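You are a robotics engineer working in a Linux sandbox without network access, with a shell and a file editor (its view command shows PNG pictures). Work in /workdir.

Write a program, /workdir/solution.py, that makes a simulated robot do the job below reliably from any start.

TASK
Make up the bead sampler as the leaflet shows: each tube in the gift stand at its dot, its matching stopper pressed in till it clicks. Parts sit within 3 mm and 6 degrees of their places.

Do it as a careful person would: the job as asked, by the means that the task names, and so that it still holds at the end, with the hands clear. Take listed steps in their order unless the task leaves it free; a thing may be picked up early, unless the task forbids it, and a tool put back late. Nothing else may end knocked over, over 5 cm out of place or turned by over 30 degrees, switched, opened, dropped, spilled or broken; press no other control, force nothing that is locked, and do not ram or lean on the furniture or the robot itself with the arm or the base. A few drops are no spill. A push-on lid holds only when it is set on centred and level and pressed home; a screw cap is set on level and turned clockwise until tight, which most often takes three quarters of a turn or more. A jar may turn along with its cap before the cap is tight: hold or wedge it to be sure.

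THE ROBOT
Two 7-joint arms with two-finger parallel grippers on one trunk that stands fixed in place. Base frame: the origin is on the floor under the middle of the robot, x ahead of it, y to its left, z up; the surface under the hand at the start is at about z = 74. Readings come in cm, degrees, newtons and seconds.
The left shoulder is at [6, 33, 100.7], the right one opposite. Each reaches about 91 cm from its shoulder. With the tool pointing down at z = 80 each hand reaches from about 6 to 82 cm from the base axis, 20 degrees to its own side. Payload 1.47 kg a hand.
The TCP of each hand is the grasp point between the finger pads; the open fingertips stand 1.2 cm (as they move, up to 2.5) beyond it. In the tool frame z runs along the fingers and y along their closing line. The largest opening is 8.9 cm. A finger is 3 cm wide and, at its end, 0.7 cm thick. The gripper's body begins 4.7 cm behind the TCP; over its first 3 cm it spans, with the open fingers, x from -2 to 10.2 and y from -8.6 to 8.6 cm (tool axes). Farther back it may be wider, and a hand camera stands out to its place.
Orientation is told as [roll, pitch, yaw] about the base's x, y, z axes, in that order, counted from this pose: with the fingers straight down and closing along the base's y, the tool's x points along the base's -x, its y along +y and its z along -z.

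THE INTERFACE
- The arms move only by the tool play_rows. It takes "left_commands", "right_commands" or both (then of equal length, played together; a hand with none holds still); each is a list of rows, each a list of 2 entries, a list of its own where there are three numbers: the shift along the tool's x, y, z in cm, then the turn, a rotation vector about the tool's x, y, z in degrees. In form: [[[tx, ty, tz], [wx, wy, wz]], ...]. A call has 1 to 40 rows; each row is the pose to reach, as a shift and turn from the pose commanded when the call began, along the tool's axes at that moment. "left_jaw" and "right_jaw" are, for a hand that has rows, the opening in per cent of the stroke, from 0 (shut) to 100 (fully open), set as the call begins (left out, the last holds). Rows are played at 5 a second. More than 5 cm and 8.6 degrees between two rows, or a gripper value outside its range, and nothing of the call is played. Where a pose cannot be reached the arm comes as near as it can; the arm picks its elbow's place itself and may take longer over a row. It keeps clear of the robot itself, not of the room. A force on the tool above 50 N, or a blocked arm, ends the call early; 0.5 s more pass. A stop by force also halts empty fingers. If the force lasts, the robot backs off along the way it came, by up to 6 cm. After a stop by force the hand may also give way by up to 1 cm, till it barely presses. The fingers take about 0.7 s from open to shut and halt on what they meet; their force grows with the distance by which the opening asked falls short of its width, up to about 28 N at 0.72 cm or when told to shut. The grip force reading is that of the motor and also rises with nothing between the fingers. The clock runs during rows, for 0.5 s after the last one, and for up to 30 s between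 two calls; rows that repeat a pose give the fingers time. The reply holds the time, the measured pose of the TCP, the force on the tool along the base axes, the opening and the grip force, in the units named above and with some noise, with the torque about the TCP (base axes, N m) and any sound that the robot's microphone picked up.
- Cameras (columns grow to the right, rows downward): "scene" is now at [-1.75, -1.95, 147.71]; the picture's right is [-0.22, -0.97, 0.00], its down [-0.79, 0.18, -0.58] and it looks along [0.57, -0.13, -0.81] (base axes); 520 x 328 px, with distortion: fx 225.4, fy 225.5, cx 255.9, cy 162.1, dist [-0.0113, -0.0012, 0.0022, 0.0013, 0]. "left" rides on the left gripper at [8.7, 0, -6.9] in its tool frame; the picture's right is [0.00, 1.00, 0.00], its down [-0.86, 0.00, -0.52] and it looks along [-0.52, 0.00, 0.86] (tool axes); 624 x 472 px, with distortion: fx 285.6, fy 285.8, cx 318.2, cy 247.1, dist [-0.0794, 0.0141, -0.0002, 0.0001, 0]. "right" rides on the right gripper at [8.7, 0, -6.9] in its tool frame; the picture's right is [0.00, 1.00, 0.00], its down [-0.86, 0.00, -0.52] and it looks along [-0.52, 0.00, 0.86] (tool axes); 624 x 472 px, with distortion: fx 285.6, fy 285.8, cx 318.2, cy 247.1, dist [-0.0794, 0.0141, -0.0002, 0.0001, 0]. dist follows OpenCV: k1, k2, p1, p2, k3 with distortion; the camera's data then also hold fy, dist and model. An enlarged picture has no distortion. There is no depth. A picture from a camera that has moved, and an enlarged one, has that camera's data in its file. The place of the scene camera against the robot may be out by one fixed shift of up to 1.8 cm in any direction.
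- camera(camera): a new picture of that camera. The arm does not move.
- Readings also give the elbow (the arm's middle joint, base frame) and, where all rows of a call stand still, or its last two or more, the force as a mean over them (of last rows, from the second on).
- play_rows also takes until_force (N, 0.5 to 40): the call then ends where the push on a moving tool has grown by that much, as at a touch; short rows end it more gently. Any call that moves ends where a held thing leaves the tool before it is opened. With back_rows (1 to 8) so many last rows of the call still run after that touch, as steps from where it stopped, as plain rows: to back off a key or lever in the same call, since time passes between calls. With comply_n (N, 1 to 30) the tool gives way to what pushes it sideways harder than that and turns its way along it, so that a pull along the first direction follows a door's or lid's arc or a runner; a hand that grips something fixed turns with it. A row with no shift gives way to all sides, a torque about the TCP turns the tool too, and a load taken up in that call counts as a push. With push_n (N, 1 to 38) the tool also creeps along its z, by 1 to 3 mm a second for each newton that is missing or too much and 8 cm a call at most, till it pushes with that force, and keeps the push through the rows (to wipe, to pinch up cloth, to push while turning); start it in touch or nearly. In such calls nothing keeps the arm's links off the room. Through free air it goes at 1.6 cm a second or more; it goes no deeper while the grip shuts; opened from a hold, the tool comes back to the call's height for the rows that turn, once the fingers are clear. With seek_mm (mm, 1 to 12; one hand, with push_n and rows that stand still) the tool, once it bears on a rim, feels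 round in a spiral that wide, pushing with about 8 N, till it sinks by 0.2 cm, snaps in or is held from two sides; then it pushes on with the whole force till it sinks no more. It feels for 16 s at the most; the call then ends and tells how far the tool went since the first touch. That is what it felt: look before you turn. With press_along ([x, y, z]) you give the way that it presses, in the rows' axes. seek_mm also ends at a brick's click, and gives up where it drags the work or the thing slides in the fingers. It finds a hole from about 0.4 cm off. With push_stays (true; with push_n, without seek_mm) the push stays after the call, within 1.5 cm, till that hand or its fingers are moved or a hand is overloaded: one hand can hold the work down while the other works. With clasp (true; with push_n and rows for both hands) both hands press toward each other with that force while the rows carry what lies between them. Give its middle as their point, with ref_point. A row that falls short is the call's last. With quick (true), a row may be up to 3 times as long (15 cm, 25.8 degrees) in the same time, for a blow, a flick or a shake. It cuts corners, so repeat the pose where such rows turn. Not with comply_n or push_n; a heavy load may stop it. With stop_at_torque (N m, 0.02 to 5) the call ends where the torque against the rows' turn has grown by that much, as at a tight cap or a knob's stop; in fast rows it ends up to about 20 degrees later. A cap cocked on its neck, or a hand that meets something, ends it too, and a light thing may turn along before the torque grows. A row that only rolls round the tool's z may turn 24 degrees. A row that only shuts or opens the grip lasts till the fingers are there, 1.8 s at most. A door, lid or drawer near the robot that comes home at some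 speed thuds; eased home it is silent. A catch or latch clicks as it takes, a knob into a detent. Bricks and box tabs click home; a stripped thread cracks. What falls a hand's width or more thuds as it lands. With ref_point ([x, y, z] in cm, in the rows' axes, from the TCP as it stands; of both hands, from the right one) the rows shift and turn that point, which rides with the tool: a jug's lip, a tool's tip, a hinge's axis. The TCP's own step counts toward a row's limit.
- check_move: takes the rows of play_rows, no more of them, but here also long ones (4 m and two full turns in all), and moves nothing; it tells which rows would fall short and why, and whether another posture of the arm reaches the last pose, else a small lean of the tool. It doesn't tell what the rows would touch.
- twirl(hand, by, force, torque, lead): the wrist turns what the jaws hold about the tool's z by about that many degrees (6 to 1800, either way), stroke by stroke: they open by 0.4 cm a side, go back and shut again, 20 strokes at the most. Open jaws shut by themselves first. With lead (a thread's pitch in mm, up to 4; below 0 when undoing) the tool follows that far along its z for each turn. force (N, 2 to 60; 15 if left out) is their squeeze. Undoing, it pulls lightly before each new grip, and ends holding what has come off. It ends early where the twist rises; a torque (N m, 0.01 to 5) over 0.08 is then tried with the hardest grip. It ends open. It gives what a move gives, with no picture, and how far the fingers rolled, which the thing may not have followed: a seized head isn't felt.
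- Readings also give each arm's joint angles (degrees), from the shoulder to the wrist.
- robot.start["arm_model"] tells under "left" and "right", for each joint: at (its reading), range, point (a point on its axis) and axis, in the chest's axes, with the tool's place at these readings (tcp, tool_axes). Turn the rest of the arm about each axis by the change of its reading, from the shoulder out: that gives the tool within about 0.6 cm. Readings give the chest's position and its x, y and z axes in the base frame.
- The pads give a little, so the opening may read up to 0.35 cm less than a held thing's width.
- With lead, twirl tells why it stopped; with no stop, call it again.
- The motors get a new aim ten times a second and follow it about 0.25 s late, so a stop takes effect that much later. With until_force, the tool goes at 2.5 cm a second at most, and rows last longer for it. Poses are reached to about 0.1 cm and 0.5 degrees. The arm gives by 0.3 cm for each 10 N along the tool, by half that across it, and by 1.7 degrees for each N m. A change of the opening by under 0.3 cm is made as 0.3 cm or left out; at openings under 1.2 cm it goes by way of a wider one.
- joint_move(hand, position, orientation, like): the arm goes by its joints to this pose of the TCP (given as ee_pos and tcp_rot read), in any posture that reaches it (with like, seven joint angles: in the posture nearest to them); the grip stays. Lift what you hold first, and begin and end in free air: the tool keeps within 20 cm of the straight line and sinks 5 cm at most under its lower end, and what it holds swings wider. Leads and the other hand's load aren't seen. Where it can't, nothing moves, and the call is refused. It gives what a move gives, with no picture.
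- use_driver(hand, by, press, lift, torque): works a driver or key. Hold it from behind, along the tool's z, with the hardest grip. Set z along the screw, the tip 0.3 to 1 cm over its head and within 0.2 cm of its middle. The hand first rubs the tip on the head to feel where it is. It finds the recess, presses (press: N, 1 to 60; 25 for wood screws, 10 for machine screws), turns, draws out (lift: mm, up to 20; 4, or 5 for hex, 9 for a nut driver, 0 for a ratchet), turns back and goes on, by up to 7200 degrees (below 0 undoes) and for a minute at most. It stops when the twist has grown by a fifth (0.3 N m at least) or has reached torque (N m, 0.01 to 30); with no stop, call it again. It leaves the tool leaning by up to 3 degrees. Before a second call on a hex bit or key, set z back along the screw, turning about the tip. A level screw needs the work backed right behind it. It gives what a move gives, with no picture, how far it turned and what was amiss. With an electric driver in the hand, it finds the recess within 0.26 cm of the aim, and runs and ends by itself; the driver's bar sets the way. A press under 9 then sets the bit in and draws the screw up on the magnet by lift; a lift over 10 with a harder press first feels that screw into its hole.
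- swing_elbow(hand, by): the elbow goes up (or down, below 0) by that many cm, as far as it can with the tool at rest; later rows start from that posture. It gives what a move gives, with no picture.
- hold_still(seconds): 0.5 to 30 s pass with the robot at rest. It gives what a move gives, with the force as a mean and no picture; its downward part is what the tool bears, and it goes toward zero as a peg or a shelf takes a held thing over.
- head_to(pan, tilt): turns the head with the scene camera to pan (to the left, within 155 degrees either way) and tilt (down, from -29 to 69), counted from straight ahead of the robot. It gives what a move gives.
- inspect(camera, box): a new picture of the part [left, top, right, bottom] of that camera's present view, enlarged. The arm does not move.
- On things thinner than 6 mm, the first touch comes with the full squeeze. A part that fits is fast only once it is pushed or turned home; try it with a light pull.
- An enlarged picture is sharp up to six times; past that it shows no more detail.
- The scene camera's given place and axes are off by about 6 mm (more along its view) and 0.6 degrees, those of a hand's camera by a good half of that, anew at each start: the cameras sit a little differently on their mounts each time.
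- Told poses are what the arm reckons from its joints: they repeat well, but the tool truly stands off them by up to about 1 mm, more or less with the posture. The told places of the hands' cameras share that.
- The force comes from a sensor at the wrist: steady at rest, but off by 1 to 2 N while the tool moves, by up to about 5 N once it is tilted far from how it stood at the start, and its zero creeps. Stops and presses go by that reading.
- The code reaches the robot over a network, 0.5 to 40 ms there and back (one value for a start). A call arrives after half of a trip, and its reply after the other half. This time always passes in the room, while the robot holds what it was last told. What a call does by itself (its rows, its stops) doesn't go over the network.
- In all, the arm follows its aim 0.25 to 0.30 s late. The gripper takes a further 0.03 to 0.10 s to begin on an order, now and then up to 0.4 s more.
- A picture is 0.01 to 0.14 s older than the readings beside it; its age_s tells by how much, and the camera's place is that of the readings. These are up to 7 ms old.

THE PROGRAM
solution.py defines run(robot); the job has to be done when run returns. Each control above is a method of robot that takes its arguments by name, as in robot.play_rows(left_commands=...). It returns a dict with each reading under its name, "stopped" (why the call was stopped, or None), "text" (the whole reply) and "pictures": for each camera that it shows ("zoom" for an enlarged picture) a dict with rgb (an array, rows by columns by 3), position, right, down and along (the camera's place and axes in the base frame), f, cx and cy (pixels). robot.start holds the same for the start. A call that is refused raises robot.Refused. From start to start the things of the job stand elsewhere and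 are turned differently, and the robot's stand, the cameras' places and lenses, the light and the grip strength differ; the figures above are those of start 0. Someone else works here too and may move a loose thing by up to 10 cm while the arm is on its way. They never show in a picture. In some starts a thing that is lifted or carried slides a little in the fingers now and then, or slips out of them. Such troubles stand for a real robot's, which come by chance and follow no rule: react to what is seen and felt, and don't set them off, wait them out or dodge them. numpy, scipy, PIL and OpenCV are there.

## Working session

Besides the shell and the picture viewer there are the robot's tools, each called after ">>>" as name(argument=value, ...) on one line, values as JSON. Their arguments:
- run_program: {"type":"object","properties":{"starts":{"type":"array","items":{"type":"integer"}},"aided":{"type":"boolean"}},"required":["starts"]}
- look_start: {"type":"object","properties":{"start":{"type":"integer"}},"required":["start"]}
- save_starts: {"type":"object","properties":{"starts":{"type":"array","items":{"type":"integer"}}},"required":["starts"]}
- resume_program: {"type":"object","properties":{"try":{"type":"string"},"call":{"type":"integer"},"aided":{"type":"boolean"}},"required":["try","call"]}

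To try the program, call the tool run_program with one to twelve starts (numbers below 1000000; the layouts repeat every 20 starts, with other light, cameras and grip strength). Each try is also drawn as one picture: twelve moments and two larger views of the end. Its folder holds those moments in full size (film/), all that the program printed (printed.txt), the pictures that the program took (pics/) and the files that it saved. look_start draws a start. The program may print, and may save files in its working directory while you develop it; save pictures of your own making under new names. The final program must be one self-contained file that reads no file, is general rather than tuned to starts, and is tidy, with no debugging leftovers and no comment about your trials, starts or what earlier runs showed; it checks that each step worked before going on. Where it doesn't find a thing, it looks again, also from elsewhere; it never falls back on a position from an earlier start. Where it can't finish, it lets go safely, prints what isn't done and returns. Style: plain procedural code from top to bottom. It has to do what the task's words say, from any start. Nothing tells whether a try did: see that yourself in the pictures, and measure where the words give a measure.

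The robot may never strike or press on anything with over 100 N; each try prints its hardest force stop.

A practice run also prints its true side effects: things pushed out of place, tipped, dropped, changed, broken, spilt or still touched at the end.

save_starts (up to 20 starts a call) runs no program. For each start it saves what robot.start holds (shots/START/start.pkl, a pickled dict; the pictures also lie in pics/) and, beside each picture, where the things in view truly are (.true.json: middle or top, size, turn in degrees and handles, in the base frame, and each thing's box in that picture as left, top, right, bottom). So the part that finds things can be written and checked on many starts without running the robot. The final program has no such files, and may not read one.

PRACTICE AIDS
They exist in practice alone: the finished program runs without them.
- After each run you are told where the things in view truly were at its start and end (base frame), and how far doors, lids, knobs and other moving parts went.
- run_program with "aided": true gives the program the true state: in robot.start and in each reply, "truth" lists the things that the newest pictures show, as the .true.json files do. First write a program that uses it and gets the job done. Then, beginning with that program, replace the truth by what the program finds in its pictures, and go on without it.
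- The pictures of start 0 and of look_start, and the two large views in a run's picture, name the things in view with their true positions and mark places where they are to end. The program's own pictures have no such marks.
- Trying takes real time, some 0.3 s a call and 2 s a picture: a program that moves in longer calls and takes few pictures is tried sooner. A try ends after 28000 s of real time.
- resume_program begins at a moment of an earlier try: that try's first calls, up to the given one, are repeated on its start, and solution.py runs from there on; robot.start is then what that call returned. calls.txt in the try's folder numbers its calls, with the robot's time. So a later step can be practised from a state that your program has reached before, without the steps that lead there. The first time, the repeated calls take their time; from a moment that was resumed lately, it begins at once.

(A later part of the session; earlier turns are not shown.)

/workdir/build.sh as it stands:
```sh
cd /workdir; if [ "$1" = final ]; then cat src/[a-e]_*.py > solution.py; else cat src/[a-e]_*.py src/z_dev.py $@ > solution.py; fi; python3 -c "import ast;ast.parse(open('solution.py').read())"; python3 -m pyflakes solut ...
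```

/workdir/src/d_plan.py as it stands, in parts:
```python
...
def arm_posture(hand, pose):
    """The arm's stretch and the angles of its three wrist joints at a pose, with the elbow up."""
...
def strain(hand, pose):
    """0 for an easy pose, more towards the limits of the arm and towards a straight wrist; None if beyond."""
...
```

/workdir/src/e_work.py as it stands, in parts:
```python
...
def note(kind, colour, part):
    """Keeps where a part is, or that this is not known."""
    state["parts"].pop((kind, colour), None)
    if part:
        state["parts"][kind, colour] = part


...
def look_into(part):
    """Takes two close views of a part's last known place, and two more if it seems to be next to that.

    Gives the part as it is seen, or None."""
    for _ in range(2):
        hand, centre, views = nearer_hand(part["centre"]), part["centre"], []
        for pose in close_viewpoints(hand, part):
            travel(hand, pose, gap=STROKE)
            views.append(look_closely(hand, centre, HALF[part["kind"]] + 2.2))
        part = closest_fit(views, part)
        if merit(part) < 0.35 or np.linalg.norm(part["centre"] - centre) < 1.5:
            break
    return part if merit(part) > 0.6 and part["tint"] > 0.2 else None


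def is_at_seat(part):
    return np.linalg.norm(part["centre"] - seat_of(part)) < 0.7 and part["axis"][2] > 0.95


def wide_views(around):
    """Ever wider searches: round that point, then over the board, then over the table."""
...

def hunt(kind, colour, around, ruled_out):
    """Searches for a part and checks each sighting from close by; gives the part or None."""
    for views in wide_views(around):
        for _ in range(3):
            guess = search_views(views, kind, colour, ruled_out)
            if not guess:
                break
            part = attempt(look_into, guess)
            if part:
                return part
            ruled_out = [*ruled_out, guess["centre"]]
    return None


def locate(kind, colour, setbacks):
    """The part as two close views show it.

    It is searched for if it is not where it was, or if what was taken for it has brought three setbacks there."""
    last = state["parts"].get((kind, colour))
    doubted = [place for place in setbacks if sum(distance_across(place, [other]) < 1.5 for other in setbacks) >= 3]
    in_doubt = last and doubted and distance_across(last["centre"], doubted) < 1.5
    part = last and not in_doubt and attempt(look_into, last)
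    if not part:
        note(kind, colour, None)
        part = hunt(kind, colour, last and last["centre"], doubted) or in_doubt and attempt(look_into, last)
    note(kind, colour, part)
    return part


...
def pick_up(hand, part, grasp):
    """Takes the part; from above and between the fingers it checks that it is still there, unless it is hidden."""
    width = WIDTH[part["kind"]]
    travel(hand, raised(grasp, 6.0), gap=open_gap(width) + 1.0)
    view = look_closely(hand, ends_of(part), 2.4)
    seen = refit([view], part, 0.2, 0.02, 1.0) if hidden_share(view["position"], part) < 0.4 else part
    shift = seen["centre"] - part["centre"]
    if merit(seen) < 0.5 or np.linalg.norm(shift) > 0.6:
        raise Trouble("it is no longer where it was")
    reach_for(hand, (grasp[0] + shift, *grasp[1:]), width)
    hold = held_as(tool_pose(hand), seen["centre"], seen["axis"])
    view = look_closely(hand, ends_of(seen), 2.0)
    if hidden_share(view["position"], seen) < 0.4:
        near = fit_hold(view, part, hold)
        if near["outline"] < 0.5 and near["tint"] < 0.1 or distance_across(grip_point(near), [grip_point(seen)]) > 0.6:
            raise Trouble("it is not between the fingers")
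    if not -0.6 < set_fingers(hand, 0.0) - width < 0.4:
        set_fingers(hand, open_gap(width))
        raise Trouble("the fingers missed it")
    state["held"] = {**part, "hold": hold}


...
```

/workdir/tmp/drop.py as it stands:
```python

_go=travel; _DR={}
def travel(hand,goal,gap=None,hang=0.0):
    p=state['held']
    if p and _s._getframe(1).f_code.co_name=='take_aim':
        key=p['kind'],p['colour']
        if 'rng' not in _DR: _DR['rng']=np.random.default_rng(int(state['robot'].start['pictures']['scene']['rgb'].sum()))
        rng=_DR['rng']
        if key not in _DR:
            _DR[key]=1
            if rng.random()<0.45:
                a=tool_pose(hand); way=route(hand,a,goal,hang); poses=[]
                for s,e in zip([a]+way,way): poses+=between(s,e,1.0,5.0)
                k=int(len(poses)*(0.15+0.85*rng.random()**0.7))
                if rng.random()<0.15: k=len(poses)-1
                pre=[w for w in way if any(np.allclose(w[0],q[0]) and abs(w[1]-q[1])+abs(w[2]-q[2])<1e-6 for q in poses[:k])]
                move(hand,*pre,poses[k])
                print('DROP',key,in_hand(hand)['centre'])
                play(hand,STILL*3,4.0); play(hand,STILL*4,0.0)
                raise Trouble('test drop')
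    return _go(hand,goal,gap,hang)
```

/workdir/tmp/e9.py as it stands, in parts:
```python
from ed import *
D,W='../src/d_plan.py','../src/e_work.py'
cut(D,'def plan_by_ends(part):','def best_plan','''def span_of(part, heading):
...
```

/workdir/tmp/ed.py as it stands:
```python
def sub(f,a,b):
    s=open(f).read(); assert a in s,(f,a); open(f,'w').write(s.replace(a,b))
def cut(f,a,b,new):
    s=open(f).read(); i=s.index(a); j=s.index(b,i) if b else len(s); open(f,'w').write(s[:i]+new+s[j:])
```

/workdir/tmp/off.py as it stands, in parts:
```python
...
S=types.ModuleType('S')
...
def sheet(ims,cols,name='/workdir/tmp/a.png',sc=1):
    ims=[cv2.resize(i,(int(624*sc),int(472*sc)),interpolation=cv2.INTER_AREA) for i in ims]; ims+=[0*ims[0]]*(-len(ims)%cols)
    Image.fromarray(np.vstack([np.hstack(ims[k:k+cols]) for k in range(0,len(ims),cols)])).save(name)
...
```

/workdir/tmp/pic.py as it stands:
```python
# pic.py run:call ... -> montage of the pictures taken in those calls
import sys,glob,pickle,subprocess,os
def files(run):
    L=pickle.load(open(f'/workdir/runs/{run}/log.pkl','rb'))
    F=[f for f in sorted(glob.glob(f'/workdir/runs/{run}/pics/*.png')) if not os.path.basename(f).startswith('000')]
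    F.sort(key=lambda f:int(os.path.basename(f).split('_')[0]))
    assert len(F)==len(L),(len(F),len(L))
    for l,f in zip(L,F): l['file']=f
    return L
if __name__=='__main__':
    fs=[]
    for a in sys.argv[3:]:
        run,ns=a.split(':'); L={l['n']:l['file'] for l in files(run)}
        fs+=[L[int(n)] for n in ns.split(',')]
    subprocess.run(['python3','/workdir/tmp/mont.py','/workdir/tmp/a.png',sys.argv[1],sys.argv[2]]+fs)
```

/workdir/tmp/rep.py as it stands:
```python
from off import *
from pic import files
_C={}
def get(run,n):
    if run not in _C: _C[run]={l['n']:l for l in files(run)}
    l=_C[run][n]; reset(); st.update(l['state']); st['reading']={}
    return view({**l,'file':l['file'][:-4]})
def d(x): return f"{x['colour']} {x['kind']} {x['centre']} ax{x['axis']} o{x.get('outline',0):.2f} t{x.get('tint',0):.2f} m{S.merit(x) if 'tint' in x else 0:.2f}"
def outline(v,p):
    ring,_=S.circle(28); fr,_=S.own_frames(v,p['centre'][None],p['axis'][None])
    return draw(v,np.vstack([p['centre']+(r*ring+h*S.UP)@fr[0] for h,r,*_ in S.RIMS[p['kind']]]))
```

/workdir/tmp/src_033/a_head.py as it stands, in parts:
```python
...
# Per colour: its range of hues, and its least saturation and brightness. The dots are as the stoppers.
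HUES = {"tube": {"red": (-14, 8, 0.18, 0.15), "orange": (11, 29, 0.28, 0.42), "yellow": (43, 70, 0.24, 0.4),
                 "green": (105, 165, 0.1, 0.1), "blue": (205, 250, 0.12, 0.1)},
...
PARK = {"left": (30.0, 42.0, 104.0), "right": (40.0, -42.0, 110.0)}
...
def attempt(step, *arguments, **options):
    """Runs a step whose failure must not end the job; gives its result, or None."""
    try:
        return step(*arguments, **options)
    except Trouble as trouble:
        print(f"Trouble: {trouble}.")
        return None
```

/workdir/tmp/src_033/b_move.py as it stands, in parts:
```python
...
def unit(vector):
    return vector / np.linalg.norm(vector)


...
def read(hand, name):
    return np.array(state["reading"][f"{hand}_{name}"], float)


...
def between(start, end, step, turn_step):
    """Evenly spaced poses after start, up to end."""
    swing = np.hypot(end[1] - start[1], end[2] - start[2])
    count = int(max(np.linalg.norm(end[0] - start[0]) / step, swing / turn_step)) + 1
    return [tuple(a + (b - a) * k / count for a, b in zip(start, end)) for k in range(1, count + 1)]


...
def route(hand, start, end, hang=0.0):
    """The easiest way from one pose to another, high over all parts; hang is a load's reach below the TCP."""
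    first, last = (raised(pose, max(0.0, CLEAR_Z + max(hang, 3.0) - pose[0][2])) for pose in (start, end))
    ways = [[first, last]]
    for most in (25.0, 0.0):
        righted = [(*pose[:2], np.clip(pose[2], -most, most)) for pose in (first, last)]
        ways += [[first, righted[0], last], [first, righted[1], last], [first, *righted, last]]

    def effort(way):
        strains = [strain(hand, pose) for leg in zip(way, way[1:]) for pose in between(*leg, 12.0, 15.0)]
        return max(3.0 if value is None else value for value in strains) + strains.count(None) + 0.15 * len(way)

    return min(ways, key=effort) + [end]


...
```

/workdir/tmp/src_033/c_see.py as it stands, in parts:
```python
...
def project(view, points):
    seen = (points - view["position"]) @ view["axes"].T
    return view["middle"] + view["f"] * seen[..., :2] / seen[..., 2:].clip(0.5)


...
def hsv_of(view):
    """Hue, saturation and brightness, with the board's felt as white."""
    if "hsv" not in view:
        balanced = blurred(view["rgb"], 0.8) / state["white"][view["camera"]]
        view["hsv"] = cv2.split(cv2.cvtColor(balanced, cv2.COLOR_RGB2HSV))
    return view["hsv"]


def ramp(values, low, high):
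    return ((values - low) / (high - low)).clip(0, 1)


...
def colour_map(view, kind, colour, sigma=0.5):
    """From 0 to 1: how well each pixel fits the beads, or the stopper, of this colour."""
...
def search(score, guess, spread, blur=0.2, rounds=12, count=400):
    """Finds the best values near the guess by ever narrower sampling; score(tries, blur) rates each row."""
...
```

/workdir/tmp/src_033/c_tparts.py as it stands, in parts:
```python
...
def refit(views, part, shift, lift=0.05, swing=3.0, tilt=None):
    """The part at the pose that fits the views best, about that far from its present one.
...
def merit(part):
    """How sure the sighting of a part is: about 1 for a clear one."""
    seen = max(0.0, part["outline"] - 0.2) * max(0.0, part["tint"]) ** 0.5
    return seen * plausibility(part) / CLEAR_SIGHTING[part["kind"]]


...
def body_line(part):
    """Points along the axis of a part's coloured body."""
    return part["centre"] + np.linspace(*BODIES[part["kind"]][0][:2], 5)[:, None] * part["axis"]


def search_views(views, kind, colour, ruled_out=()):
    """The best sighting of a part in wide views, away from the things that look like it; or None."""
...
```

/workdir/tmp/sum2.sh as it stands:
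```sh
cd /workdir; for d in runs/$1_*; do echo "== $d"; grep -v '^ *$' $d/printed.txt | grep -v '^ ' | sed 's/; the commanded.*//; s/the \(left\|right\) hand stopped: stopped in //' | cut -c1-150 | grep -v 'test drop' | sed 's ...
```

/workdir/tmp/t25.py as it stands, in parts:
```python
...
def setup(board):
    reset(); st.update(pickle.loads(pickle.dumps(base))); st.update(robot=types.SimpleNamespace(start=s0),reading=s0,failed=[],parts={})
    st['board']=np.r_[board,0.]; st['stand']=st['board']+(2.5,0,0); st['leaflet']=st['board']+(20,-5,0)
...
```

View /workdir/tmp/a.png

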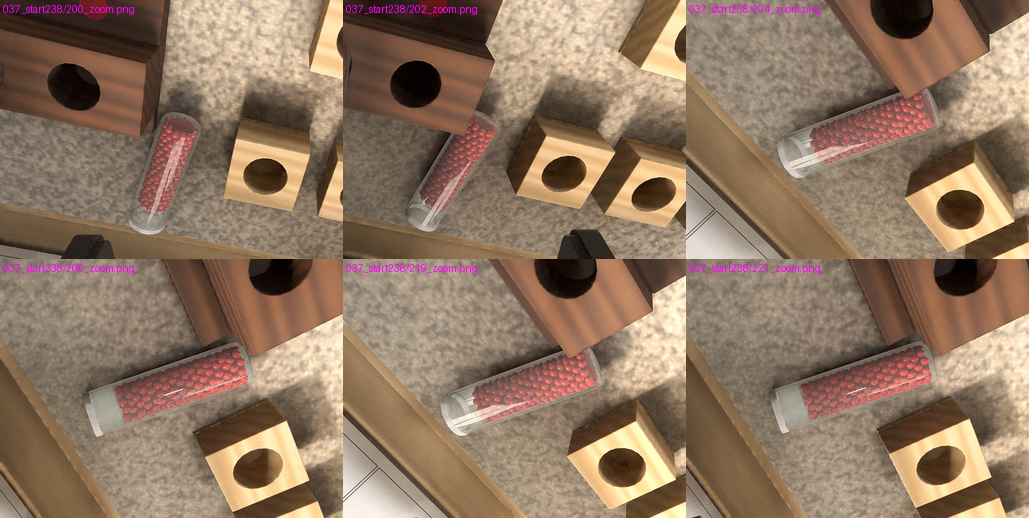

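```bash
cd /workdir; cat > tmp/lows.py <<'E'
import glob,re,numpy as np
R=[]
num=lambda s:np.array([float(x) for x in re.findall(r'-?[\d.]+',s)])
for d in sorted(glob.glob('/workdir/runs/0[3-9]*')):
    try: L=open(d+'/printed.txt').read().split('\n')
    except: continue
    for i,l in enumerate(L):
        m=re.search(r'#(\d+) \S+ (closest_fit|look_into) (\w+) (\w+) \[(.*?)\] ax\[(.*?)\] o(\S+) t(\S+) m(\S+)',l)
        if not m: continue
        t=next((x for x in L[i:i+3] if 'look_into' in x and 'TRUE (' in x),None)
        if not t: continue
        tr=num(t.split('TRUE')[1])[:3]; e=np.linalg.norm(tr-num(m[5]))
        R.append((m[4],e<1.0,float(m[9]),float(m[7]),float(m[8]),m[3],d[-12:],m[1],round(e,1),m[6].split()[-1]))
for k in('tube','stopper'):
    print(k,'good',len([r for r in R if r[0]==k and r[1]]))
    for r in sorted(r for r in R if r[0]==k and r[1])[:12]: print('  G',*r[2:])
    for r in sorted((r for r in R if r[0]==k and not r[1]),reverse=True)[:12]: print('  B',*r[2:])
E
python3 tmp/lows.py
```

```text
tube good 185
  G 0.37 0.37 0.51 red 037_start238 173 0.2 -0.
  G 0.42 0.41 0.44 red 037_start238 255 0.1 0.02
  G 0.42 0.41 0.44 red 037_start238 259 0.3 0.08
  G 0.42 0.41 0.49 red 037_start238 271 0.3 0.08
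  G 0.49 0.43 0.47 red 037_start238 190 0.2 0.07
  G 0.52 0.45 0.47 red 037_start238 177 0.1 0.08
  G 0.93 0.52 0.89 blue 037_start237 393 0.2 0.03
  G 0.93 0.56 0.74 yellow 032_start141 98 0.1 0.
  G 0.95 0.53 0.9 blue 032_start144 73 0.1 0.01
  G 0.95 0.73 0.35 orange 035_start201 99 0.1 1.
  G 0.97 0.77 0.31 green 034_start207 59 0.2 1.
  G 0.99 0.69 0.44 orange 037_start238 138 0.0 1.
  B 0.55 0.46 0.47 blue 037_start238 57 2.7 -0.01
  B 0.36 0.88 0.03 red 037_start238 276 10.5 1.
  B 0.24 0.88 0.01 red 037_start238 206 10.5 1.
  B 0.23 0.37 0.19 red 037_start238 222 3.7 -0.22
  B 0.0 0.24 0.0 green 037_start229 140 19.9 1.
  B 0.0 0.01 0.0 red 037_start238 194 36.7 1.
stopper good 226
  G 0.53 0.7 0.37 green 036_start210 229 0.5 -0.93
  G 0.74 0.64 0.95 green 035_start201 215 0.1 1.
  G 0.81 0.67 0.98 yellow 037_start237 638 0.1 0.
  G 0.81 0.68 0.96 orange 037_start237 544 0.2 0.32
  G 0.82 0.68 0.98 red 032_start140 226 0.2 -0.
  G 0.86 0.7 0.98 orange 035_start201 165 0.1 1.
  G 0.86 0.71 0.96 green 037_start145 363 0.3 -0.
  G 0.88 0.72 0.97 yellow 032_start145 258 0.2 0.25
  G 0.88 0.72 0.98 blue 032_start145 398 0.3 0.39
  G 0.88 0.73 0.92 blue 037_start145 429 0.2 1.
  G 0.88 0.75 0.85 blue 037_start146 390 0.1 1.
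  G 0.89 0.72 0.98 red 032_start140 198 0.1 -0.01
  B 0.39 0.5 0.57 blue 032_start145 1445 5.2 -0.55
  B 0.36 0.59 0.28 blue 032_start145 1070 13.2 0.39
  B 0.33 0.52 0.35 blue 032_start145 1263 13.1 0.38
  B 0.33 0.49 0.46 blue 032_start145 829 12.5 0.36
  B 0.33 0.49 0.43 blue 032_start145 672 12.6 0.36
  B 0.33 0.48 0.47 blue 032_start145 1605 11.9 0.35
  B 0.32 0.53 0.31 blue 032_start145 1200 13.2 0.38
  B 0.32 0.52 0.35 blue 032_start145 555 12.5 -0.49
  B 0.32 0.51 0.36 blue 032_start145 909 12.5 -0.45
  B 0.32 0.51 0.36 blue 032_start145 760 12.6 -0.46
  B 0.32 0.51 0.35 blue 032_start145 981 12.5 -0.46
  B 0.31 0.51 0.33 blue 032_start145 837 12.4 -0.47
```

```bash
cd /workdir; grep -n -A7 -B6 '#57 .*closest_fit' runs/037_start238/printed.txt | cut -c1-200; grep -A3 'DROP.*tube.*yellow' runs/037_start238/printed.txt | cut -c1-200; grep -A12 'DROP.*tube.*yellow' runs/037_start238/printed.txt | grep -i 'look_into\|refit\|fit_hold'| cut -c1-200; cd tmp; cat > t28.py <<'E'
from rep import *
run='037_start238'
V=[get(run,n) for n in (175,177)]
p=dict(kind='tube',colour='red',centre=np.array([58.72,15.4,76.31]),axis=S.unit(np.array([.987,-.16,0])))
p=S.refit(V,p,0.05,0.02,1); print(d(p),[d(S.refit([v],p,.02,.01,.3)) for v in V])
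ims=[outline(v,p) for v in V]+[np.dstack([255*S.colour_map(v,'tube','red')]*3).astype(np.uint8) for v in V]
h,s,vv=S.hsv_of(V[1]); u=S.project(V[1],S.body_line(p)).astype(int)
for x,y in u: print([np.round(np.percentile(a[y-15:y+15,x-15:x+15],(20,50,80)),2) for a in((h+180)%360-180,s,vv)])
sheet(ims,2,sc=0.8)
E
python3 t28.py
```

```text
18-  #46 81s refit pick_up blue tube [56.49 32.05 79.22] ax[0. 0. 1.] o0.78 t0.76 m1.53 [0.1]
19-  #48 86s lower False [0.01 0.   0.  ] F[0.  0.1 0.1] [0.0]
20-  #49 86s fit_hold [ 0.01  3.6  -0.1 ] -> [ 0.04  3.46 -0.2 ] y0.04 o0.86 [0.3]
21-      #51 stop play_rows stopped in row 7 (left hand): the held thing left the tool; the commanded pose is now the measured one
22-      #51 MOVE ([56.5  32.05 82.84], 90.10, -0.10) [ -2.6  17.4   3.9 119.3  -1.9  43.3 -87.4] -> ['([56.5  32.05 94.5 ], 90.10, -0.10)', '([53.06 -5.38 94.5 ], 90.00, -0.10)', '([53.06 -5.38 92.45
23-The blue tube: the left hand stopped: stopped in row 7 (left hand): the held thing left the tool; the commanded pose is now the measured one.
24:  #57 98s closest_fit blue tube [54.16 33.27 78.17] ax[-0.93  0.36 -0.01] o0.46 t0.47 m0.55 [3.9]
25-  #61 106s look_into blue tube [56.45 32.11 79.29] ax[0. 0. 1.] o0.77 t0.82 m1.55 TRUE ([56.4, 32.1, 79.2], 0) [4.9]
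26-  #62 106s plan_to_seat (left, ([56.45 32.11 82.89], 60.00, 0.00), ([53.06 -5.38 83.35], 90.00, 0.00)) [1.4]
27-  #64 110s refit pick_up blue tube [56.47 32.15 79.29] ax[0. 0. 1.] o0.85 t0.82 m1.78 [0.1]
28-  #66 114s lower False [-0.05  0.    0.02] F[-0.2  0.2  0.2] [0.0]
29-  #67 114s fit_hold [-0.02  3.62  0.  ] -> [ 0.09  3.57 -0.89] y-0.02 o0.84 [0.3]
30-  #70 120s fit_hold [-0.02  3.62  0.  ] -> [ 0.01  3.64 -0.19] y0.03 o0.81 [0.3]
31-  #70 120s see_opening [ 0.02 -0.03  0.  ] [0.1]
DROP ('tube', 'yellow') [51.57  5.46 90.82]
The yellow tube: test drop.
  #119 193s look_into yellow tube [51.55  5.54 82.58] ax[0. 0. 1.] o0.81 t0.58 m1.41 TRUE ([51.5, 5.5, 82.5], 0) [2.0]
  #120 193s plan_to_seat (left, ([51.55  5.54 86.18], 90.00, 0.00), ([53.07  3.02 83.35], 90.00, 0.00)) [1.7]
  #119 193s look_into yellow tube [51.55  5.54 82.58] ax[0. 0. 1.] o0.81 t0.58 m1.41 TRUE ([51.5, 5.5, 82.5], 0) [2.0]
  #122 197s refit pick_up yellow tube [51.55  5.48 82.58] ax[0. 0. 1.] o0.83 t0.47 m1.31 [0.1]
  #125 201s fit_hold [-0.05  3.57 -0.2 ] -> [-0.03  3.55 -0.9 ] y0.06 o0.85 [0.2]
  #128 205s fit_hold [-0.05  3.57 -0.2 ] -> [-0.06  3.59 -0.12] y0.03 o0.83 [0.3]
  #134 214s refit seat_part yellow tube [52.95  2.97 79.75] ax[0. 0. 1.] o0.83 t0.59 m1.46 [0.1]
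  #138 219s look_into orange tube [40.61 26.89 78.94] ax[0. 0. 1.] o0.69 t0.44 m0.99 TRUE ([40.6, 26.9, 78.9], 0) [0.5]
red tube [58.77 15.44 76.33] ax[ 0.98 -0.18  0.04] o0.42 t0.46 m0.45 ['red tube [58.81 15.44 76.32] ax[ 0.98 -0.18  0.04] o0.36 t0.37 m0.30', 'red tube [58.75 15.41 76.33] ax[ 0.98 -0.18  0.04] o0.51 t0.55 m0.69']
[array([-16.26,  -9.76,  -6.56]), array([0.24, 0.36, 0.45]), array([0.76, 0.94, 1.2 ])]
[array([-12.64,  -8.76,  -6.5 ]), array([0.31, 0.38, 0.45]), array([0.79, 0.94, 1.17])]
[array([-24.38, -13.19,  -9.2 ]), array([0.19, 0.3 , 0.37]), array([0.71, 0.84, 0.99])]
[array([-18.49, -12.3 ,  -9.  ]), array([0.23, 0.31, 0.38]), array([0.7 , 0.83, 0.98])]
[array([-103.1 ,  -15.39,  -10.06]), array([0.14, 0.25, 0.34]), array([0.74, 0.85, 0.99])]
```

View /workdir/tmp/a.png

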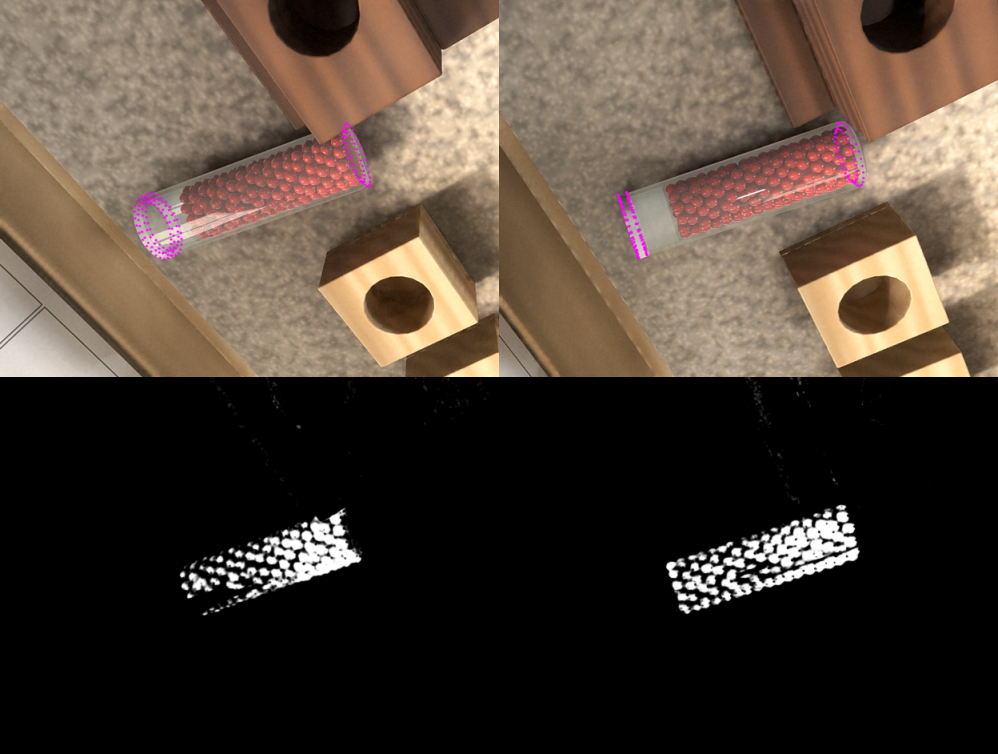

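```bash
cd /workdir; cat > tmp/elb.py <<'E'
import glob,re,sys,numpy as np
num=lambda s:np.array([float(x) for x in re.findall(r'-?[\d.]+',s)])
R=[]
for d in sorted(glob.glob('/workdir/runs/'+sys.argv[1]+'*')):
    try: P=open(d+'/printed.txt').read(); J=open(d+'/joints.txt').read().split('\n')
    except: continue
    b=num(re.search(r'find_workplace \(array\((.*?)\)',P)[1])
    best=None
    for j in J:
        if ' right ' in j and ' e[' in j:
            e=num(re.search(r' e\[(.*?)\]',j)[1]); k=e[1]-b[1]
            if best is None or k<best[0]: best=(k,d[-12:],np.round(b[:2]),j[:j.index(' F[')])
    R.append(best)
for r in sorted(R,key=lambda r:r[0])[:12]: print('%.1f'%r[0],*r[1:])
E
python3 tmp/elb.py '03[4-9]'; grep -A8 '^#34[6-9] ' runs/037_start223/joints.txt | head -12 | cut -c1-170
```

```text
-52.5 037_start223 [46. -1.] #447 play_ right n23 ([ 37.7  -19.11  99.61], -152.87, 33.50) j[ 57. -60. -33. 163. -46.  44.  28.] e[ -4. -54. 119.]
-52.0 037_start145 [45. -4.] #379 play_ right n23 ([ 39.88 -41.98 109.98], -90.30, 0.10) j[ 73. -56. -49. 115. -40. 106. -62.] e[  3. -56. 120.]
-40.6 037_start146 [67. -6.] #338 play_ right n14 ([ 72.29 -26.3   81.97], -105.04, 58.80) j[ -37.   57.   40.   85.   36.   49. -113.] e[ 29. -47. 113.]
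-40.2 037_start238 [50.  4.] #236 play_ right n10 ([ 30.49 -32.18 100.95], -29.90, -0.20) j[   8.  -48.   -4.  148.   -3.   80. -145.] e[-12. -36. 124.]
-39.2 037_start229 [43. -3.] #174 play_ right n6 ([ 39.99 -41.96 110.02], -90.20, -0.30) j[ 35. -32. -35. 118. -18.  89. -86.] e[ -2. -42. 128.]
-39.1 034_start208 [57.  2.] #246 play_ right n11 ([ 59.86 -34.66  77.37], -90.00, -0.20) j[-15.  30.  14. 112. -11.  40. -84.] e[ 25. -37. 124.]
-37.5 036_start214 [55. -1.] #3 swing right n0 ([ 43.7  -15.2  101.01], 0.10, 0.00) j[  74.  -16.  -44.  122.  -12.   71. -144.] e[  8. -39. 130.]
-37.5 035_start201 [56. -2.] #2 swing right n0 ([ 43.38 -16.06 103.88], 0.00, 0.00) j[  73.  -19.  -42.  119.  -13.   76. -144.] e[  8. -40. 130.]
-36.8 034_start211 [55.  2.] #221 play_ right n12 ([ 59.71 -25.04  78.57], -89.80, -0.00) j[-11.  30.  20. 111. -15.  42. -72.] e[ 25. -35. 124.]
-36.8 034_start218 [49.  2.] #202 play_ right n11 ([ 54.46 -20.9   78.55], -90.20, 0.00) j[-14.  25.  29. 121. -19.  39. -62.] e[ 23. -35. 125.]
-36.2 037_start237 [64. -7.] #629 play_ right n18 ([ 62.91 -26.16  81.95], -74.66, 61.70) j[ -25.   55.   19.   76.   38.   85. -131.] e[ 31. -43. 113.]
-35.3 035_start203 [46. -3.] #2 swing right n0 ([ 55.25 -23.86  99.84], 0.00, 0.00) j[ -57.   16.   75.  105.  -16.   71. -158.] e[ 15. -38. 129.]
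#346 play_ right n10 ([35.43  7.76 81.82], -210.31, 64.40) j[ 65.  37.  14. 107. -67.  86. 148.] e[ 14. -13. 121.] F[0.  0.3 0.7] g2.37
#348 play_ right n2 ([35.41  7.71 78.86], -209.78, 63.90) j[ 65.  41.  14. 106. -68.  84. 150.] e[ 14. -12. 120.] F[0.  0.2 0.7] g2.37
#349 play_ right n13 ([35.38  7.72 77.68], -209.88, 63.90) j[ 66.  42.  14. 106. -68.  83. 151.] e[ 15. -11. 119.] F[0.2 0.2 1.2] g2.37
#350 play_ right n4 ([35.38  7.72 77.68], -209.88, 63.90) j[ 66.  42.  14. 106. -68.  83. 151.] e[ 15. -11. 119.] F[0.2 0.3 0.6] g3.29
#351 play_ right n3 ([35.32  7.73 83.66], -210.06, 64.20) j[ 65.  35.  15. 108. -66.  86. 146.] e[ 14. -13. 122.] F[0.1 0.4 0.5] g3.29
#352 play_ right n23 ([ 37.72 -17.5  100.05], -148.85, 31.60) j[ 60. -56. -33. 160. -41.  44.  24.] e[ -3. -53. 120.] F[0.4 0.2 0.6] g3.29
#353 joint right n0 ([ 40.01 -41.98 110.04], -90.00, 0.00) j[  -7.  -24.   -6.  118.   -2.   86. -102.] e[ -1. -33. 130.] F[ 0.1 -0.3  0.1] g3.29
#354 play_ left n14 ([30.92  7.94 91.  ], 59.90, 0.10) j[  4. -24.  40. 145.  18.  55. -90.] e[ -2.  30. 129.] F[-0.5 -0.5  0. ] g8.88
#356 swing left n0 ([30.92  7.94 90.98], 60.00, 0.10) j[ 14. -21.  30. 145.  13.  54. -86.] e[ -1.  32. 130.] F[-0.3 -0.6  0.1] g8.88
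#357 play_ left n7 ([41.33  1.96 91.05], 60.00, 0.10) j[  9.   4.  32. 122.  -3.  54. -77.] e[ 12.  29. 130.] F[-0.5 -0.3  0.1] g8.88
#359 check every row is in reach
```

```bash
cd /workdir/tmp; grep -B2 '^#379 ' ../runs/037_start145/joints.txt | cut -c1-150; cat > e10.py <<'E'
from ed import *
A,B,W='../src/a_head.py','../src/b_move.py','../src/e_work.py'
sub(A,'"red": (-14, 8, 0.18, 0.15)','"red": (-28, 8, 0.18, 0.15)')
sub(B,'''        strains = [strain(hand, pose) for leg in zip(way, way[1:]) for pose in between(*leg, 12.0, 15.0)]
        return max(3.0 if value is None else value for value in strains) + strains.count(None) + 0.15 * len(way)
''','''        poses = [pose for leg in zip(way, way[1:]) for pose in between(*leg, 12.0, 15.0)]
        strains = [strain(hand, pose) for pose in poses]
        cramp = ramp(min(arm_posture(hand, pose)[0] for pose in poses), 34.0, 22.0)
        worst = max(3.0 if value is None else value for value in strains)
        return worst + strains.count(None) + cramp + 0.15 * len(way)
''')
sub(B,'''    """The easiest way from one pose to another, high over all parts; hang is a load's reach below the TCP."""''',
'''    """The easiest way from one pose to another, high over all parts; hang is a load's reach below the TCP.

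    It keeps the wrist from the shoulder, where the elbow would swing out."""''')
sub(W,'''    Gives the part as it is seen, or None."""
    for _ in range(2):''','''    Gives the best fit, which may be a poor one."""
    for _ in range(2):''')
sub(W,'''    return part if merit(part) > 0.6 and part["tint"] > 0.2 else None
''','''    return part


def if_sure(part):
    return part if part and merit(part) > 0.6 and part["tint"] > 0.2 else None
''')
cut(W,'def hunt(','def locate','''def hunt(kind, colour, around, ruled_out):
    """Searches for a part and checks each sighting from close by; gives a sure one, else a fair one, else None."""
    fair = []
    for views in wide_views(around):
        for _ in range(3):
            guess = search_views(views, kind, colour, ruled_out)
            if not guess:
                break
            part = attempt(look_into, guess)
            if if_sure(part):
                return part
            if part and merit(part) > 0.4 and part["tint"] > 0.35:
                fair.append(part)
            ruled_out = [*ruled_out, guess["centre"]]
    return max(fair, key=merit, default=None)


''')
sub(W,'''    part = last and not in_doubt and attempt(look_into, last)
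    if not part:
        note(kind, colour, None)
        part = hunt(kind, colour, last and last["centre"], doubted) or in_doubt and attempt(look_into, last)
''','''    part = last and not in_doubt and if_sure(attempt(look_into, last))
    if not part:
        note(kind, colour, None)
        part = hunt(kind, colour, last and last["centre"], doubted) or in_doubt and if_sure(attempt(look_into, last))
''')
sub(W,'''    if merit(seen) < 0.5 or np.linalg.norm(shift) > 0.6:''','''    if merit(seen) < 0.5 * min(1.0, merit(part)) or np.linalg.norm(shift) > 0.6:''')
E
python3 e10.py; cat > t29.py <<'E'
from t25 import *
setup((45,-2))
for a in [(np.array([35.32,7.73,83.66]),-210.06,64.2),(np.array([35.52,1.83,83.69]),-209.8,64.3)]:
    w=S.route('right',a,(np.array(S.PARK['right']),-90.,0.)); print(w)
    print([round(S.arm_posture('right',p)[0]) for leg in zip(w,w[1:]) for p in S.between(*leg,12,15)])
E
python3 t29.py; python3 t28.py | head -1; cat t22.py | head -30
```

```text
#377 play_ right n4 ([35.07  2.89 77.77], -209.81, 64.30) j[ 47.  41.  33. 116. -78.  90. 158.] e[ 19. -15. 120.] F[ 0.3 -0.8 -1.1] g3.35
#378 play_ right n3 ([35.09  2.89 83.81], -209.72, 64.20) j[ 45.  32.  35. 119. -73.  91. 152.] e[ 17. -17. 123.] F[ 0.4 -0.6 -1. ] g3.35
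#379 play_ right n23 ([ 39.88 -41.98 109.98], -90.30, 0.10) j[ 73. -56. -49. 115. -40. 106. -62.] e[  3. -56. 120.] F[-0.3 -0.1 -0.1] g3.35
[(array([35.32,  7.73, 90.  ]), -210.06, 64.2), (array([35.32,  7.73, 90.  ]), -210.06, np.float64(0.0)), (array([ 40., -42., 110.]), -90.0, 0.0), (array([ 40., -42., 110.]), -90.0, 0.0)]
[46, 46, 45, 45, 45, 42, 39, 38, 37, 37, 38, 39, 41, 44, 44]
[(array([35.52,  1.83, 90.  ]), -209.8, 64.3), (array([35.52,  1.83, 90.  ]), -209.8, np.float64(0.0)), (array([ 40., -42., 110.]), -90.0, 0.0), (array([ 40., -42., 110.]), -90.0, 0.0)]
[41, 40, 40, 40, 41, 38, 37, 36, 36, 37, 39, 41, 44, 44]
red tube [58.77 15.43 76.32] ax[ 0.98 -0.18  0.05] o0.43 t0.60 m0.53 ['red tube [58.8  15.45 76.31] ax[ 0.98 -0.17  0.04] o0.37 t0.51 m0.36', 'red tube [58.77 15.42 76.31] ax[ 0.98 -0.18  0.05] o0.51 t0.69 m0.79']
from rep import *
from multiprocessing import Pool
cv2.setNumThreads(1)
def job(a):
    run,ns,guess,old=a
    vs=[get(run,n) for n in ns]
    t=time.process_time(); new=S.closest_fit(vs,guess)
    return run,ns,guess,old,new,time.process_time()-t
jobs=[]
for run in sorted(glob.glob('/workdir/runs/'+sys.argv[1]+'_*')):
    run=os.path.basename(run); A=pickle.load(open(f'/workdir/runs/{run}/fits.pkl','rb')); G={}
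    for name,by,n,a,r in A:
        if name=='refit' and by in('look_into','closest_fit'): G.setdefault(tuple(n),[]).append((a[0],r))
    jobs+=[(run,ns,g[0][0],g[-1][1]) for ns,g in G.items()]
R=Pool().map(job,jobs,1); pickle.dump(R,open('t22.pkl','wb'))
same=0; seen=set()
for run,ns,g,o,n,t in R:
    if np.linalg.norm(o['centre']-n['centre'])<0.2 and o['axis']@n['axis']>0.99 and (S.merit(o)>0.6)==(S.merit(n)>0.6) or max(S.merit(o),S.merit(n))<0.35: same+=1
    else: print(run[-3:],ns,d(o),'->',d(n).split(' ',2)[2],'%.1f'%t)
print(same,len(R),np.mean([r[-1] for r in R]))
```

```bash
cd /workdir; sh build.sh tmp/drop.py
```

```text
(no output)
```

>>> run_program(starts=[238,243,247,251,255,259], aided=true)

```text
start 238: the program ran to its end; ended at 522 s after 342 calls; force stops 0; side effects: none; picture: runs/038_start238/film.png
truly, at the start (base frame, cm): red bead tube middle [56.5, 26.5, 79.2], turned -90.0 degrees; orange bead tube middle [40.6, 26.9, 78.9], turned 97.0 degrees; yellow bead tube middle [42.2, 19.3, 78.9], turned 143.0 degrees; green bead tube middle [56.5, 21.0, 79.2], turned -90.0 degrees; blue bead tube middle [56.5, 32.0, 79.2], turned -90.0 degrees; red stopper middle [41.2, -26.5, 76.2], turned -149.0 degrees; orange stopper middle [48.5, -19.1, 76.2], turned -116.0 degrees; yellow stopper middle [54.5, -20.9, 76.2], turned -106.0 degrees; green stopper middle [57.9, -25.3, 76.2], turned -74.0 degrees; blue stopper middle [36.4, -13.1, 76.2], turned -133.0 degrees; walnut gift stand middle [52.5, 3.0, 77.0], turned -90.0 degrees; cream project board middle [50.0, 3.0, 75.8], turned -90.0 degrees
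truly, at the end (base frame, cm): red bead tube middle [52.9, 11.5, 79.7], turned -91.0 degrees; orange bead tube middle [52.9, 7.2, 79.7], turned 96.0 degrees; yellow bead tube middle [52.9, 3.0, 79.7], turned 142.0 degrees; green bead tube middle [52.9, -1.2, 79.7], turned -90.0 degrees; blue bead tube middle [52.9, -5.4, 79.7], turned -75.0 degrees; red stopper middle [52.9, 11.5, 83.7], turned -116.0 degrees; orange stopper middle [52.9, 7.2, 83.7], turned -117.0 degrees; yellow stopper middle [52.9, 3.0, 83.7], turned -93.0 degrees; green stopper middle [52.9, -1.2, 83.7], turned -74.0 degrees; blue stopper middle [52.9, -5.4, 83.7], turned -134.0 degrees

start 243: the program ran to its end; ended at 532 s after 349 calls; force stops 0; side effects: none; picture: runs/038_start243/film.png
truly, at the start (base frame, cm): red bead tube middle [51.5, 21.5, 79.2], turned -90.0 degrees; orange bead tube middle [33.8, 26.8, 78.9], turned 175.0 degrees; yellow bead tube middle [32.5, 21.0, 78.9], turned 11.0 degrees; green bead tube middle [51.5, 16.0, 79.2], turned -90.0 degrees; blue bead tube middle [53.8, 30.3, 78.9], turned -100.0 degrees; red stopper middle [34.4, -27.7, 76.2], turned 0.0 degrees; orange stopper middle [51.0, -20.0, 76.2], turned -90.0 degrees; yellow stopper middle [47.0, -25.0, 76.2], turned -90.0 degrees; green stopper middle [49.1, -33.5, 76.2], turned -80.0 degrees; blue stopper middle [37.4, -12.5, 76.2], turned 79.0 degrees; walnut gift stand middle [47.5, -2.0, 77.0], turned -90.0 degrees; cream project board middle [45.0, -2.0, 75.8], turned -90.0 degrees; leaflet middle [71.8, -13.5, 87.3], turned -89.0 degrees
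truly, at the end (base frame, cm): red bead tube middle [48.0, 6.4, 79.7], turned -95.0 degrees; orange bead tube middle [47.9, 2.2, 79.7], turned 170.0 degrees; yellow bead tube middle [47.9, -2.0, 79.7], turned 12.0 degrees; green bead tube middle [48.0, -6.2, 79.7], turned -28.0 degrees; blue bead tube middle [48.0, -10.4, 79.7], turned -114.0 degrees; red stopper middle [48.0, 6.4, 83.7], turned 0.0 degrees; orange stopper middle [47.9, 2.2, 83.7], turned -120.0 degrees; yellow stopper middle [47.9, -2.0, 83.7], turned 90.0 degrees; green stopper middle [48.0, -6.2, 83.7], turned -80.0 degrees; blue stopper middle [48.0, -10.4, 83.7], turned 80.0 degrees

start 247: the program ran to its end; ended at 737 s after 415 calls; force stops 0; side effects: none; picture: runs/038_start247/film.png
truly, at the start (base frame, cm): red bead tube middle [71.5, 11.5, 79.2], turned -90.0 degrees; orange bead tube middle [58.2, 18.8, 78.9], turned 6.0 degrees; yellow bead tube middle [60.1, 5.1, 78.9], turned -71.0 degrees; green bead tube middle [74.7, 7.7, 78.9], turned 166.0 degrees; blue bead tube middle [69.8, 23.3, 77.7], turned 110.0 degrees; red stopper middle [56.4, -37.3, 76.2], turned 35.0 degrees; orange stopper middle [73.4, -30.0, 76.2], turned -94.0 degrees; yellow stopper middle [66.5, -32.3, 76.2], turned 84.0 degrees; green stopper middle [74.5, -43.9, 76.2], turned 116.0 degrees; blue stopper middle [58.8, -27.0, 76.2], turned -170.0 degrees; walnut gift stand middle [67.5, -12.0, 77.0], turned -90.0 degrees; cream project board middle [65.0, -12.0, 75.8], turned -90.0 degrees
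truly, at the end (base frame, cm): red bead tube middle [67.9, -3.7, 79.7], turned -136.0 degrees; orange bead tube middle [67.9, -7.8, 79.7], turned 21.0 degrees; yellow bead tube middle [67.9, -12.1, 79.7], turned -72.0 degrees; green bead tube middle [67.9, -16.2, 79.7], turned 150.0 degrees; blue bead tube middle [67.8, -20.5, 79.7], turned 124.0 degrees; red stopper middle [67.9, -3.7, 83.7], turned 35.0 degrees; orange stopper middle [67.9, -7.8, 83.7], turned 126.0 degrees; yellow stopper middle [67.9, -12.1, 83.7], turned 82.0 degrees; green stopper middle [67.9, -16.2, 83.7], turned 101.0 degrees; blue stopper middle [67.8, -20.5, 83.7], turned 63.0 degrees

start 251: the program ran to its end; ended at 436 s after 285 calls; force stops 0; side effects: none; picture: runs/038_start251/film.png
truly, at the start (base frame, cm): red bead tube middle [64.8, 25.0, 78.9], turned -162.0 degrees; orange bead tube middle [52.1, 33.1, 78.9], turned 115.0 degrees; yellow bead tube middle [45.5, 25.8, 78.9], turned -173.0 degrees; green bead tube middle [64.6, 18.4, 78.9], turned -58.0 degrees; blue bead tube middle [64.3, 38.7, 77.7], turned -158.0 degrees; red stopper middle [44.6, -22.9, 76.2], turned -119.0 degrees; orange stopper middle [62.4, -16.7, 76.2], turned 155.0 degrees; yellow stopper middle [54.8, -18.4, 76.2], turned 82.0 degrees; green stopper middle [59.7, -25.0, 76.2], turned 135.0 degrees; blue stopper middle [41.1, -12.7, 76.2], turned 169.0 degrees; walnut gift stand middle [57.5, 3.0, 77.0], turned -90.0 degrees; cream project board middle [55.0, 3.0, 75.8], turned -90.0 degrees
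truly, at the end (base frame, cm): red bead tube middle [57.9, 11.4, 79.7], turned -168.0 degrees; orange bead tube middle [57.9, 7.2, 79.7], turned 128.0 degrees; yellow bead tube middle [57.9, 3.0, 79.7], turned -173.0 degrees; green bead tube middle [57.9, -1.3, 79.7], turned -58.0 degrees; blue bead tube middle [58.0, -5.4, 79.7], turned -158.0 degrees; red stopper middle [57.9, 11.4, 83.7], turned -119.0 degrees; orange stopper middle [57.9, 7.2, 83.7], turned 155.0 degrees; yellow stopper middle [57.9, 3.0, 83.7], turned 82.0 degrees; green stopper middle [57.9, -1.3, 83.7], turned 135.0 degrees; blue stopper middle [58.0, -5.4, 83.7], turned 169.0 degrees

start 255: the program ran to its end; ended at 643 s after 382 calls; force stops 0; side effects: none; picture: runs/038_start255/film.png
truly, at the start (base frame, cm): red bead tube middle [61.5, 11.5, 79.2], turned -90.0 degrees; orange bead tube middle [53.0, 14.2, 79.2], turned -90.0 degrees; yellow bead tube middle [47.5, 4.7, 78.9], turned 57.0 degrees; green bead tube middle [61.5, 6.0, 79.2], turned -90.0 degrees; blue bead tube middle [61.7, 20.7, 78.9], turned 29.0 degrees; red stopper middle [52.6, -47.4, 75.0], turned 155.0 degrees; orange stopper middle [58.5, -27.5, 76.2], turned -137.0 degrees; yellow stopper middle [58.0, -32.6, 76.2], turned 172.0 degrees; green stopper middle [61.1, -45.0, 76.2], turned 2.0 degrees; blue stopper middle [44.0, -29.3, 76.2], turned 175.0 degrees; walnut gift stand middle [57.5, -12.0, 77.0], turned -90.0 degrees; cream project board middle [55.0, -12.0, 75.8], turned -90.0 degrees
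truly, at the end (base frame, cm): red bead tube middle [57.7, -3.6, 79.7], turned -77.0 degrees; orange bead tube middle [57.7, -7.8, 79.7], turned -88.0 degrees; yellow bead tube middle [57.7, -12.0, 79.7], turned 58.0 degrees; green bead tube middle [57.8, -16.2, 79.7], turned -89.0 degrees; blue bead tube middle [57.8, -20.4, 79.7], turned 59.0 degrees; red stopper middle [57.6, -3.6, 83.7], turned 155.0 degrees; orange stopper middle [57.7, -7.8, 83.7], turned 85.0 degrees; yellow stopper middle [57.7, -12.0, 83.7], turned 172.0 degrees; green stopper middle [57.8, -16.2, 83.7], turned 7.0 degrees; blue stopper middle [57.8, -20.4, 83.7], turned 174.0 degrees

start 259: the program ran to its end; ended at 711 s after 417 calls; force stops 0; side effects: none; picture: runs/038_start259/film.png
truly, at the start (base frame, cm): red bead tube middle [61.5, 21.5, 79.2], turned -90.0 degrees; orange bead tube middle [52.5, 28.8, 78.9], turned -173.0 degrees; yellow bead tube middle [46.1, 14.0, 78.9], turned 126.0 degrees; green bead tube middle [61.5, 16.0, 79.2], turned -90.0 degrees; blue bead tube middle [60.5, 31.0, 78.9], turned -29.0 degrees; red stopper middle [53.5, -41.0, 75.0], turned 144.0 degrees; orange stopper middle [64.9, -14.4, 76.2], turned -53.0 degrees; yellow stopper middle [57.0, -25.0, 76.2], turned -90.0 degrees; green stopper middle [59.8, -31.4, 76.2], turned 52.0 degrees; blue stopper middle [51.7, -23.0, 76.2], turned 12.0 degrees; walnut gift stand middle [57.5, -2.0, 77.0], turned -90.0 degrees; cream project board middle [55.0, -2.0, 75.8], turned -90.0 degrees
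truly, at the end (base frame, cm): red bead tube middle [58.0, 6.4, 79.7], turned -90.0 degrees; orange bead tube middle [57.9, 2.2, 79.7], turned -172.0 degrees; yellow bead tube middle [57.9, -2.0, 79.7], turned 126.0 degrees; green bead tube middle [57.9, -6.2, 79.7], turned -83.0 degrees; blue bead tube middle [57.9, -10.4, 79.7], turned -14.0 degrees; red stopper middle [58.0, 6.4, 83.7], turned -117.0 degrees; orange stopper middle [57.9, 2.2, 83.7], turned 134.0 degrees; yellow stopper middle [57.9, -2.0, 83.7], turned -112.0 degrees; green stopper middle [57.9, -6.2, 83.7], turned 30.0 degrees; blue stopper middle [57.9, -10.4, 83.7], turned 11.0 degrees
```

```bash
cd /workdir; sh tmp/sum2.sh 038; python3 tmp/elb.py 038 | head -3
```

```text
== runs/038_start238
 1 d:blue tube; 1 d:red stopper; 1 d:yellow stopper; 1 The bead sampler is made up.; 1 cpu 72 mem 461;
== runs/038_start243
 1 d:green tube; 1 d:orange tube; 1 d:red tube; 1 d:orange stopper; 1 d:yellow stopper; 1 The bead sampler is made up.; 1 cpu 64 mem 462;
== runs/038_start247
 1 The orange stopper: it is not between the fingers.; 1 d:orange stopper; 1 d:blue stopper; 1 The bead sampler is made up.; 1 cpu 148 mem 520;
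== runs/038_start251
 1 d:red tube; 1 d:green stopper; 1 The bead sampler is made up.; 1 cpu 63 mem 489;
== runs/038_start255
 1 d:orange tube; 1 d:red tube; 1 d:orange stopper; 1 d:green stopper; 1 The bead sampler is made up.; 1 cpu 107 mem 466;
== runs/038_start259
 1 d:red stopper; 1 The orange stopper: row 11 (right hand): the held thing left the tool; 1 The yellow stopper: row 9 (right hand): the held thing left the tool; 1 d:green stopper; 1 The bead sampler is made up.; 1 cpu 138 mem 459;
-49.3 038_start259 [54.  0.] #245 play_ right n19 ([ 65.52 -26.8   81.87], -89.86, 66.70) j[ -42.   59.   39.   86.   34.   67. -124.] e[ 28. -49. 112.]
-39.3 038_start238 [50.  4.] #314 play_ right n7 ([ 30.38 -14.36  91.02], -60.00, -0.10) j[ 21. -30.  16. 153.   9.  56. -90.] e[ -4. -35. 129.]
-37.5 038_start243 [45. -0.] #2 swing right n0 ([ 43.74 -15.08 102.96], 0.10, 0.00) j[  72.  -16.  -42.  119.  -11.   74. -145.] e[  8. -38. 130.]
```

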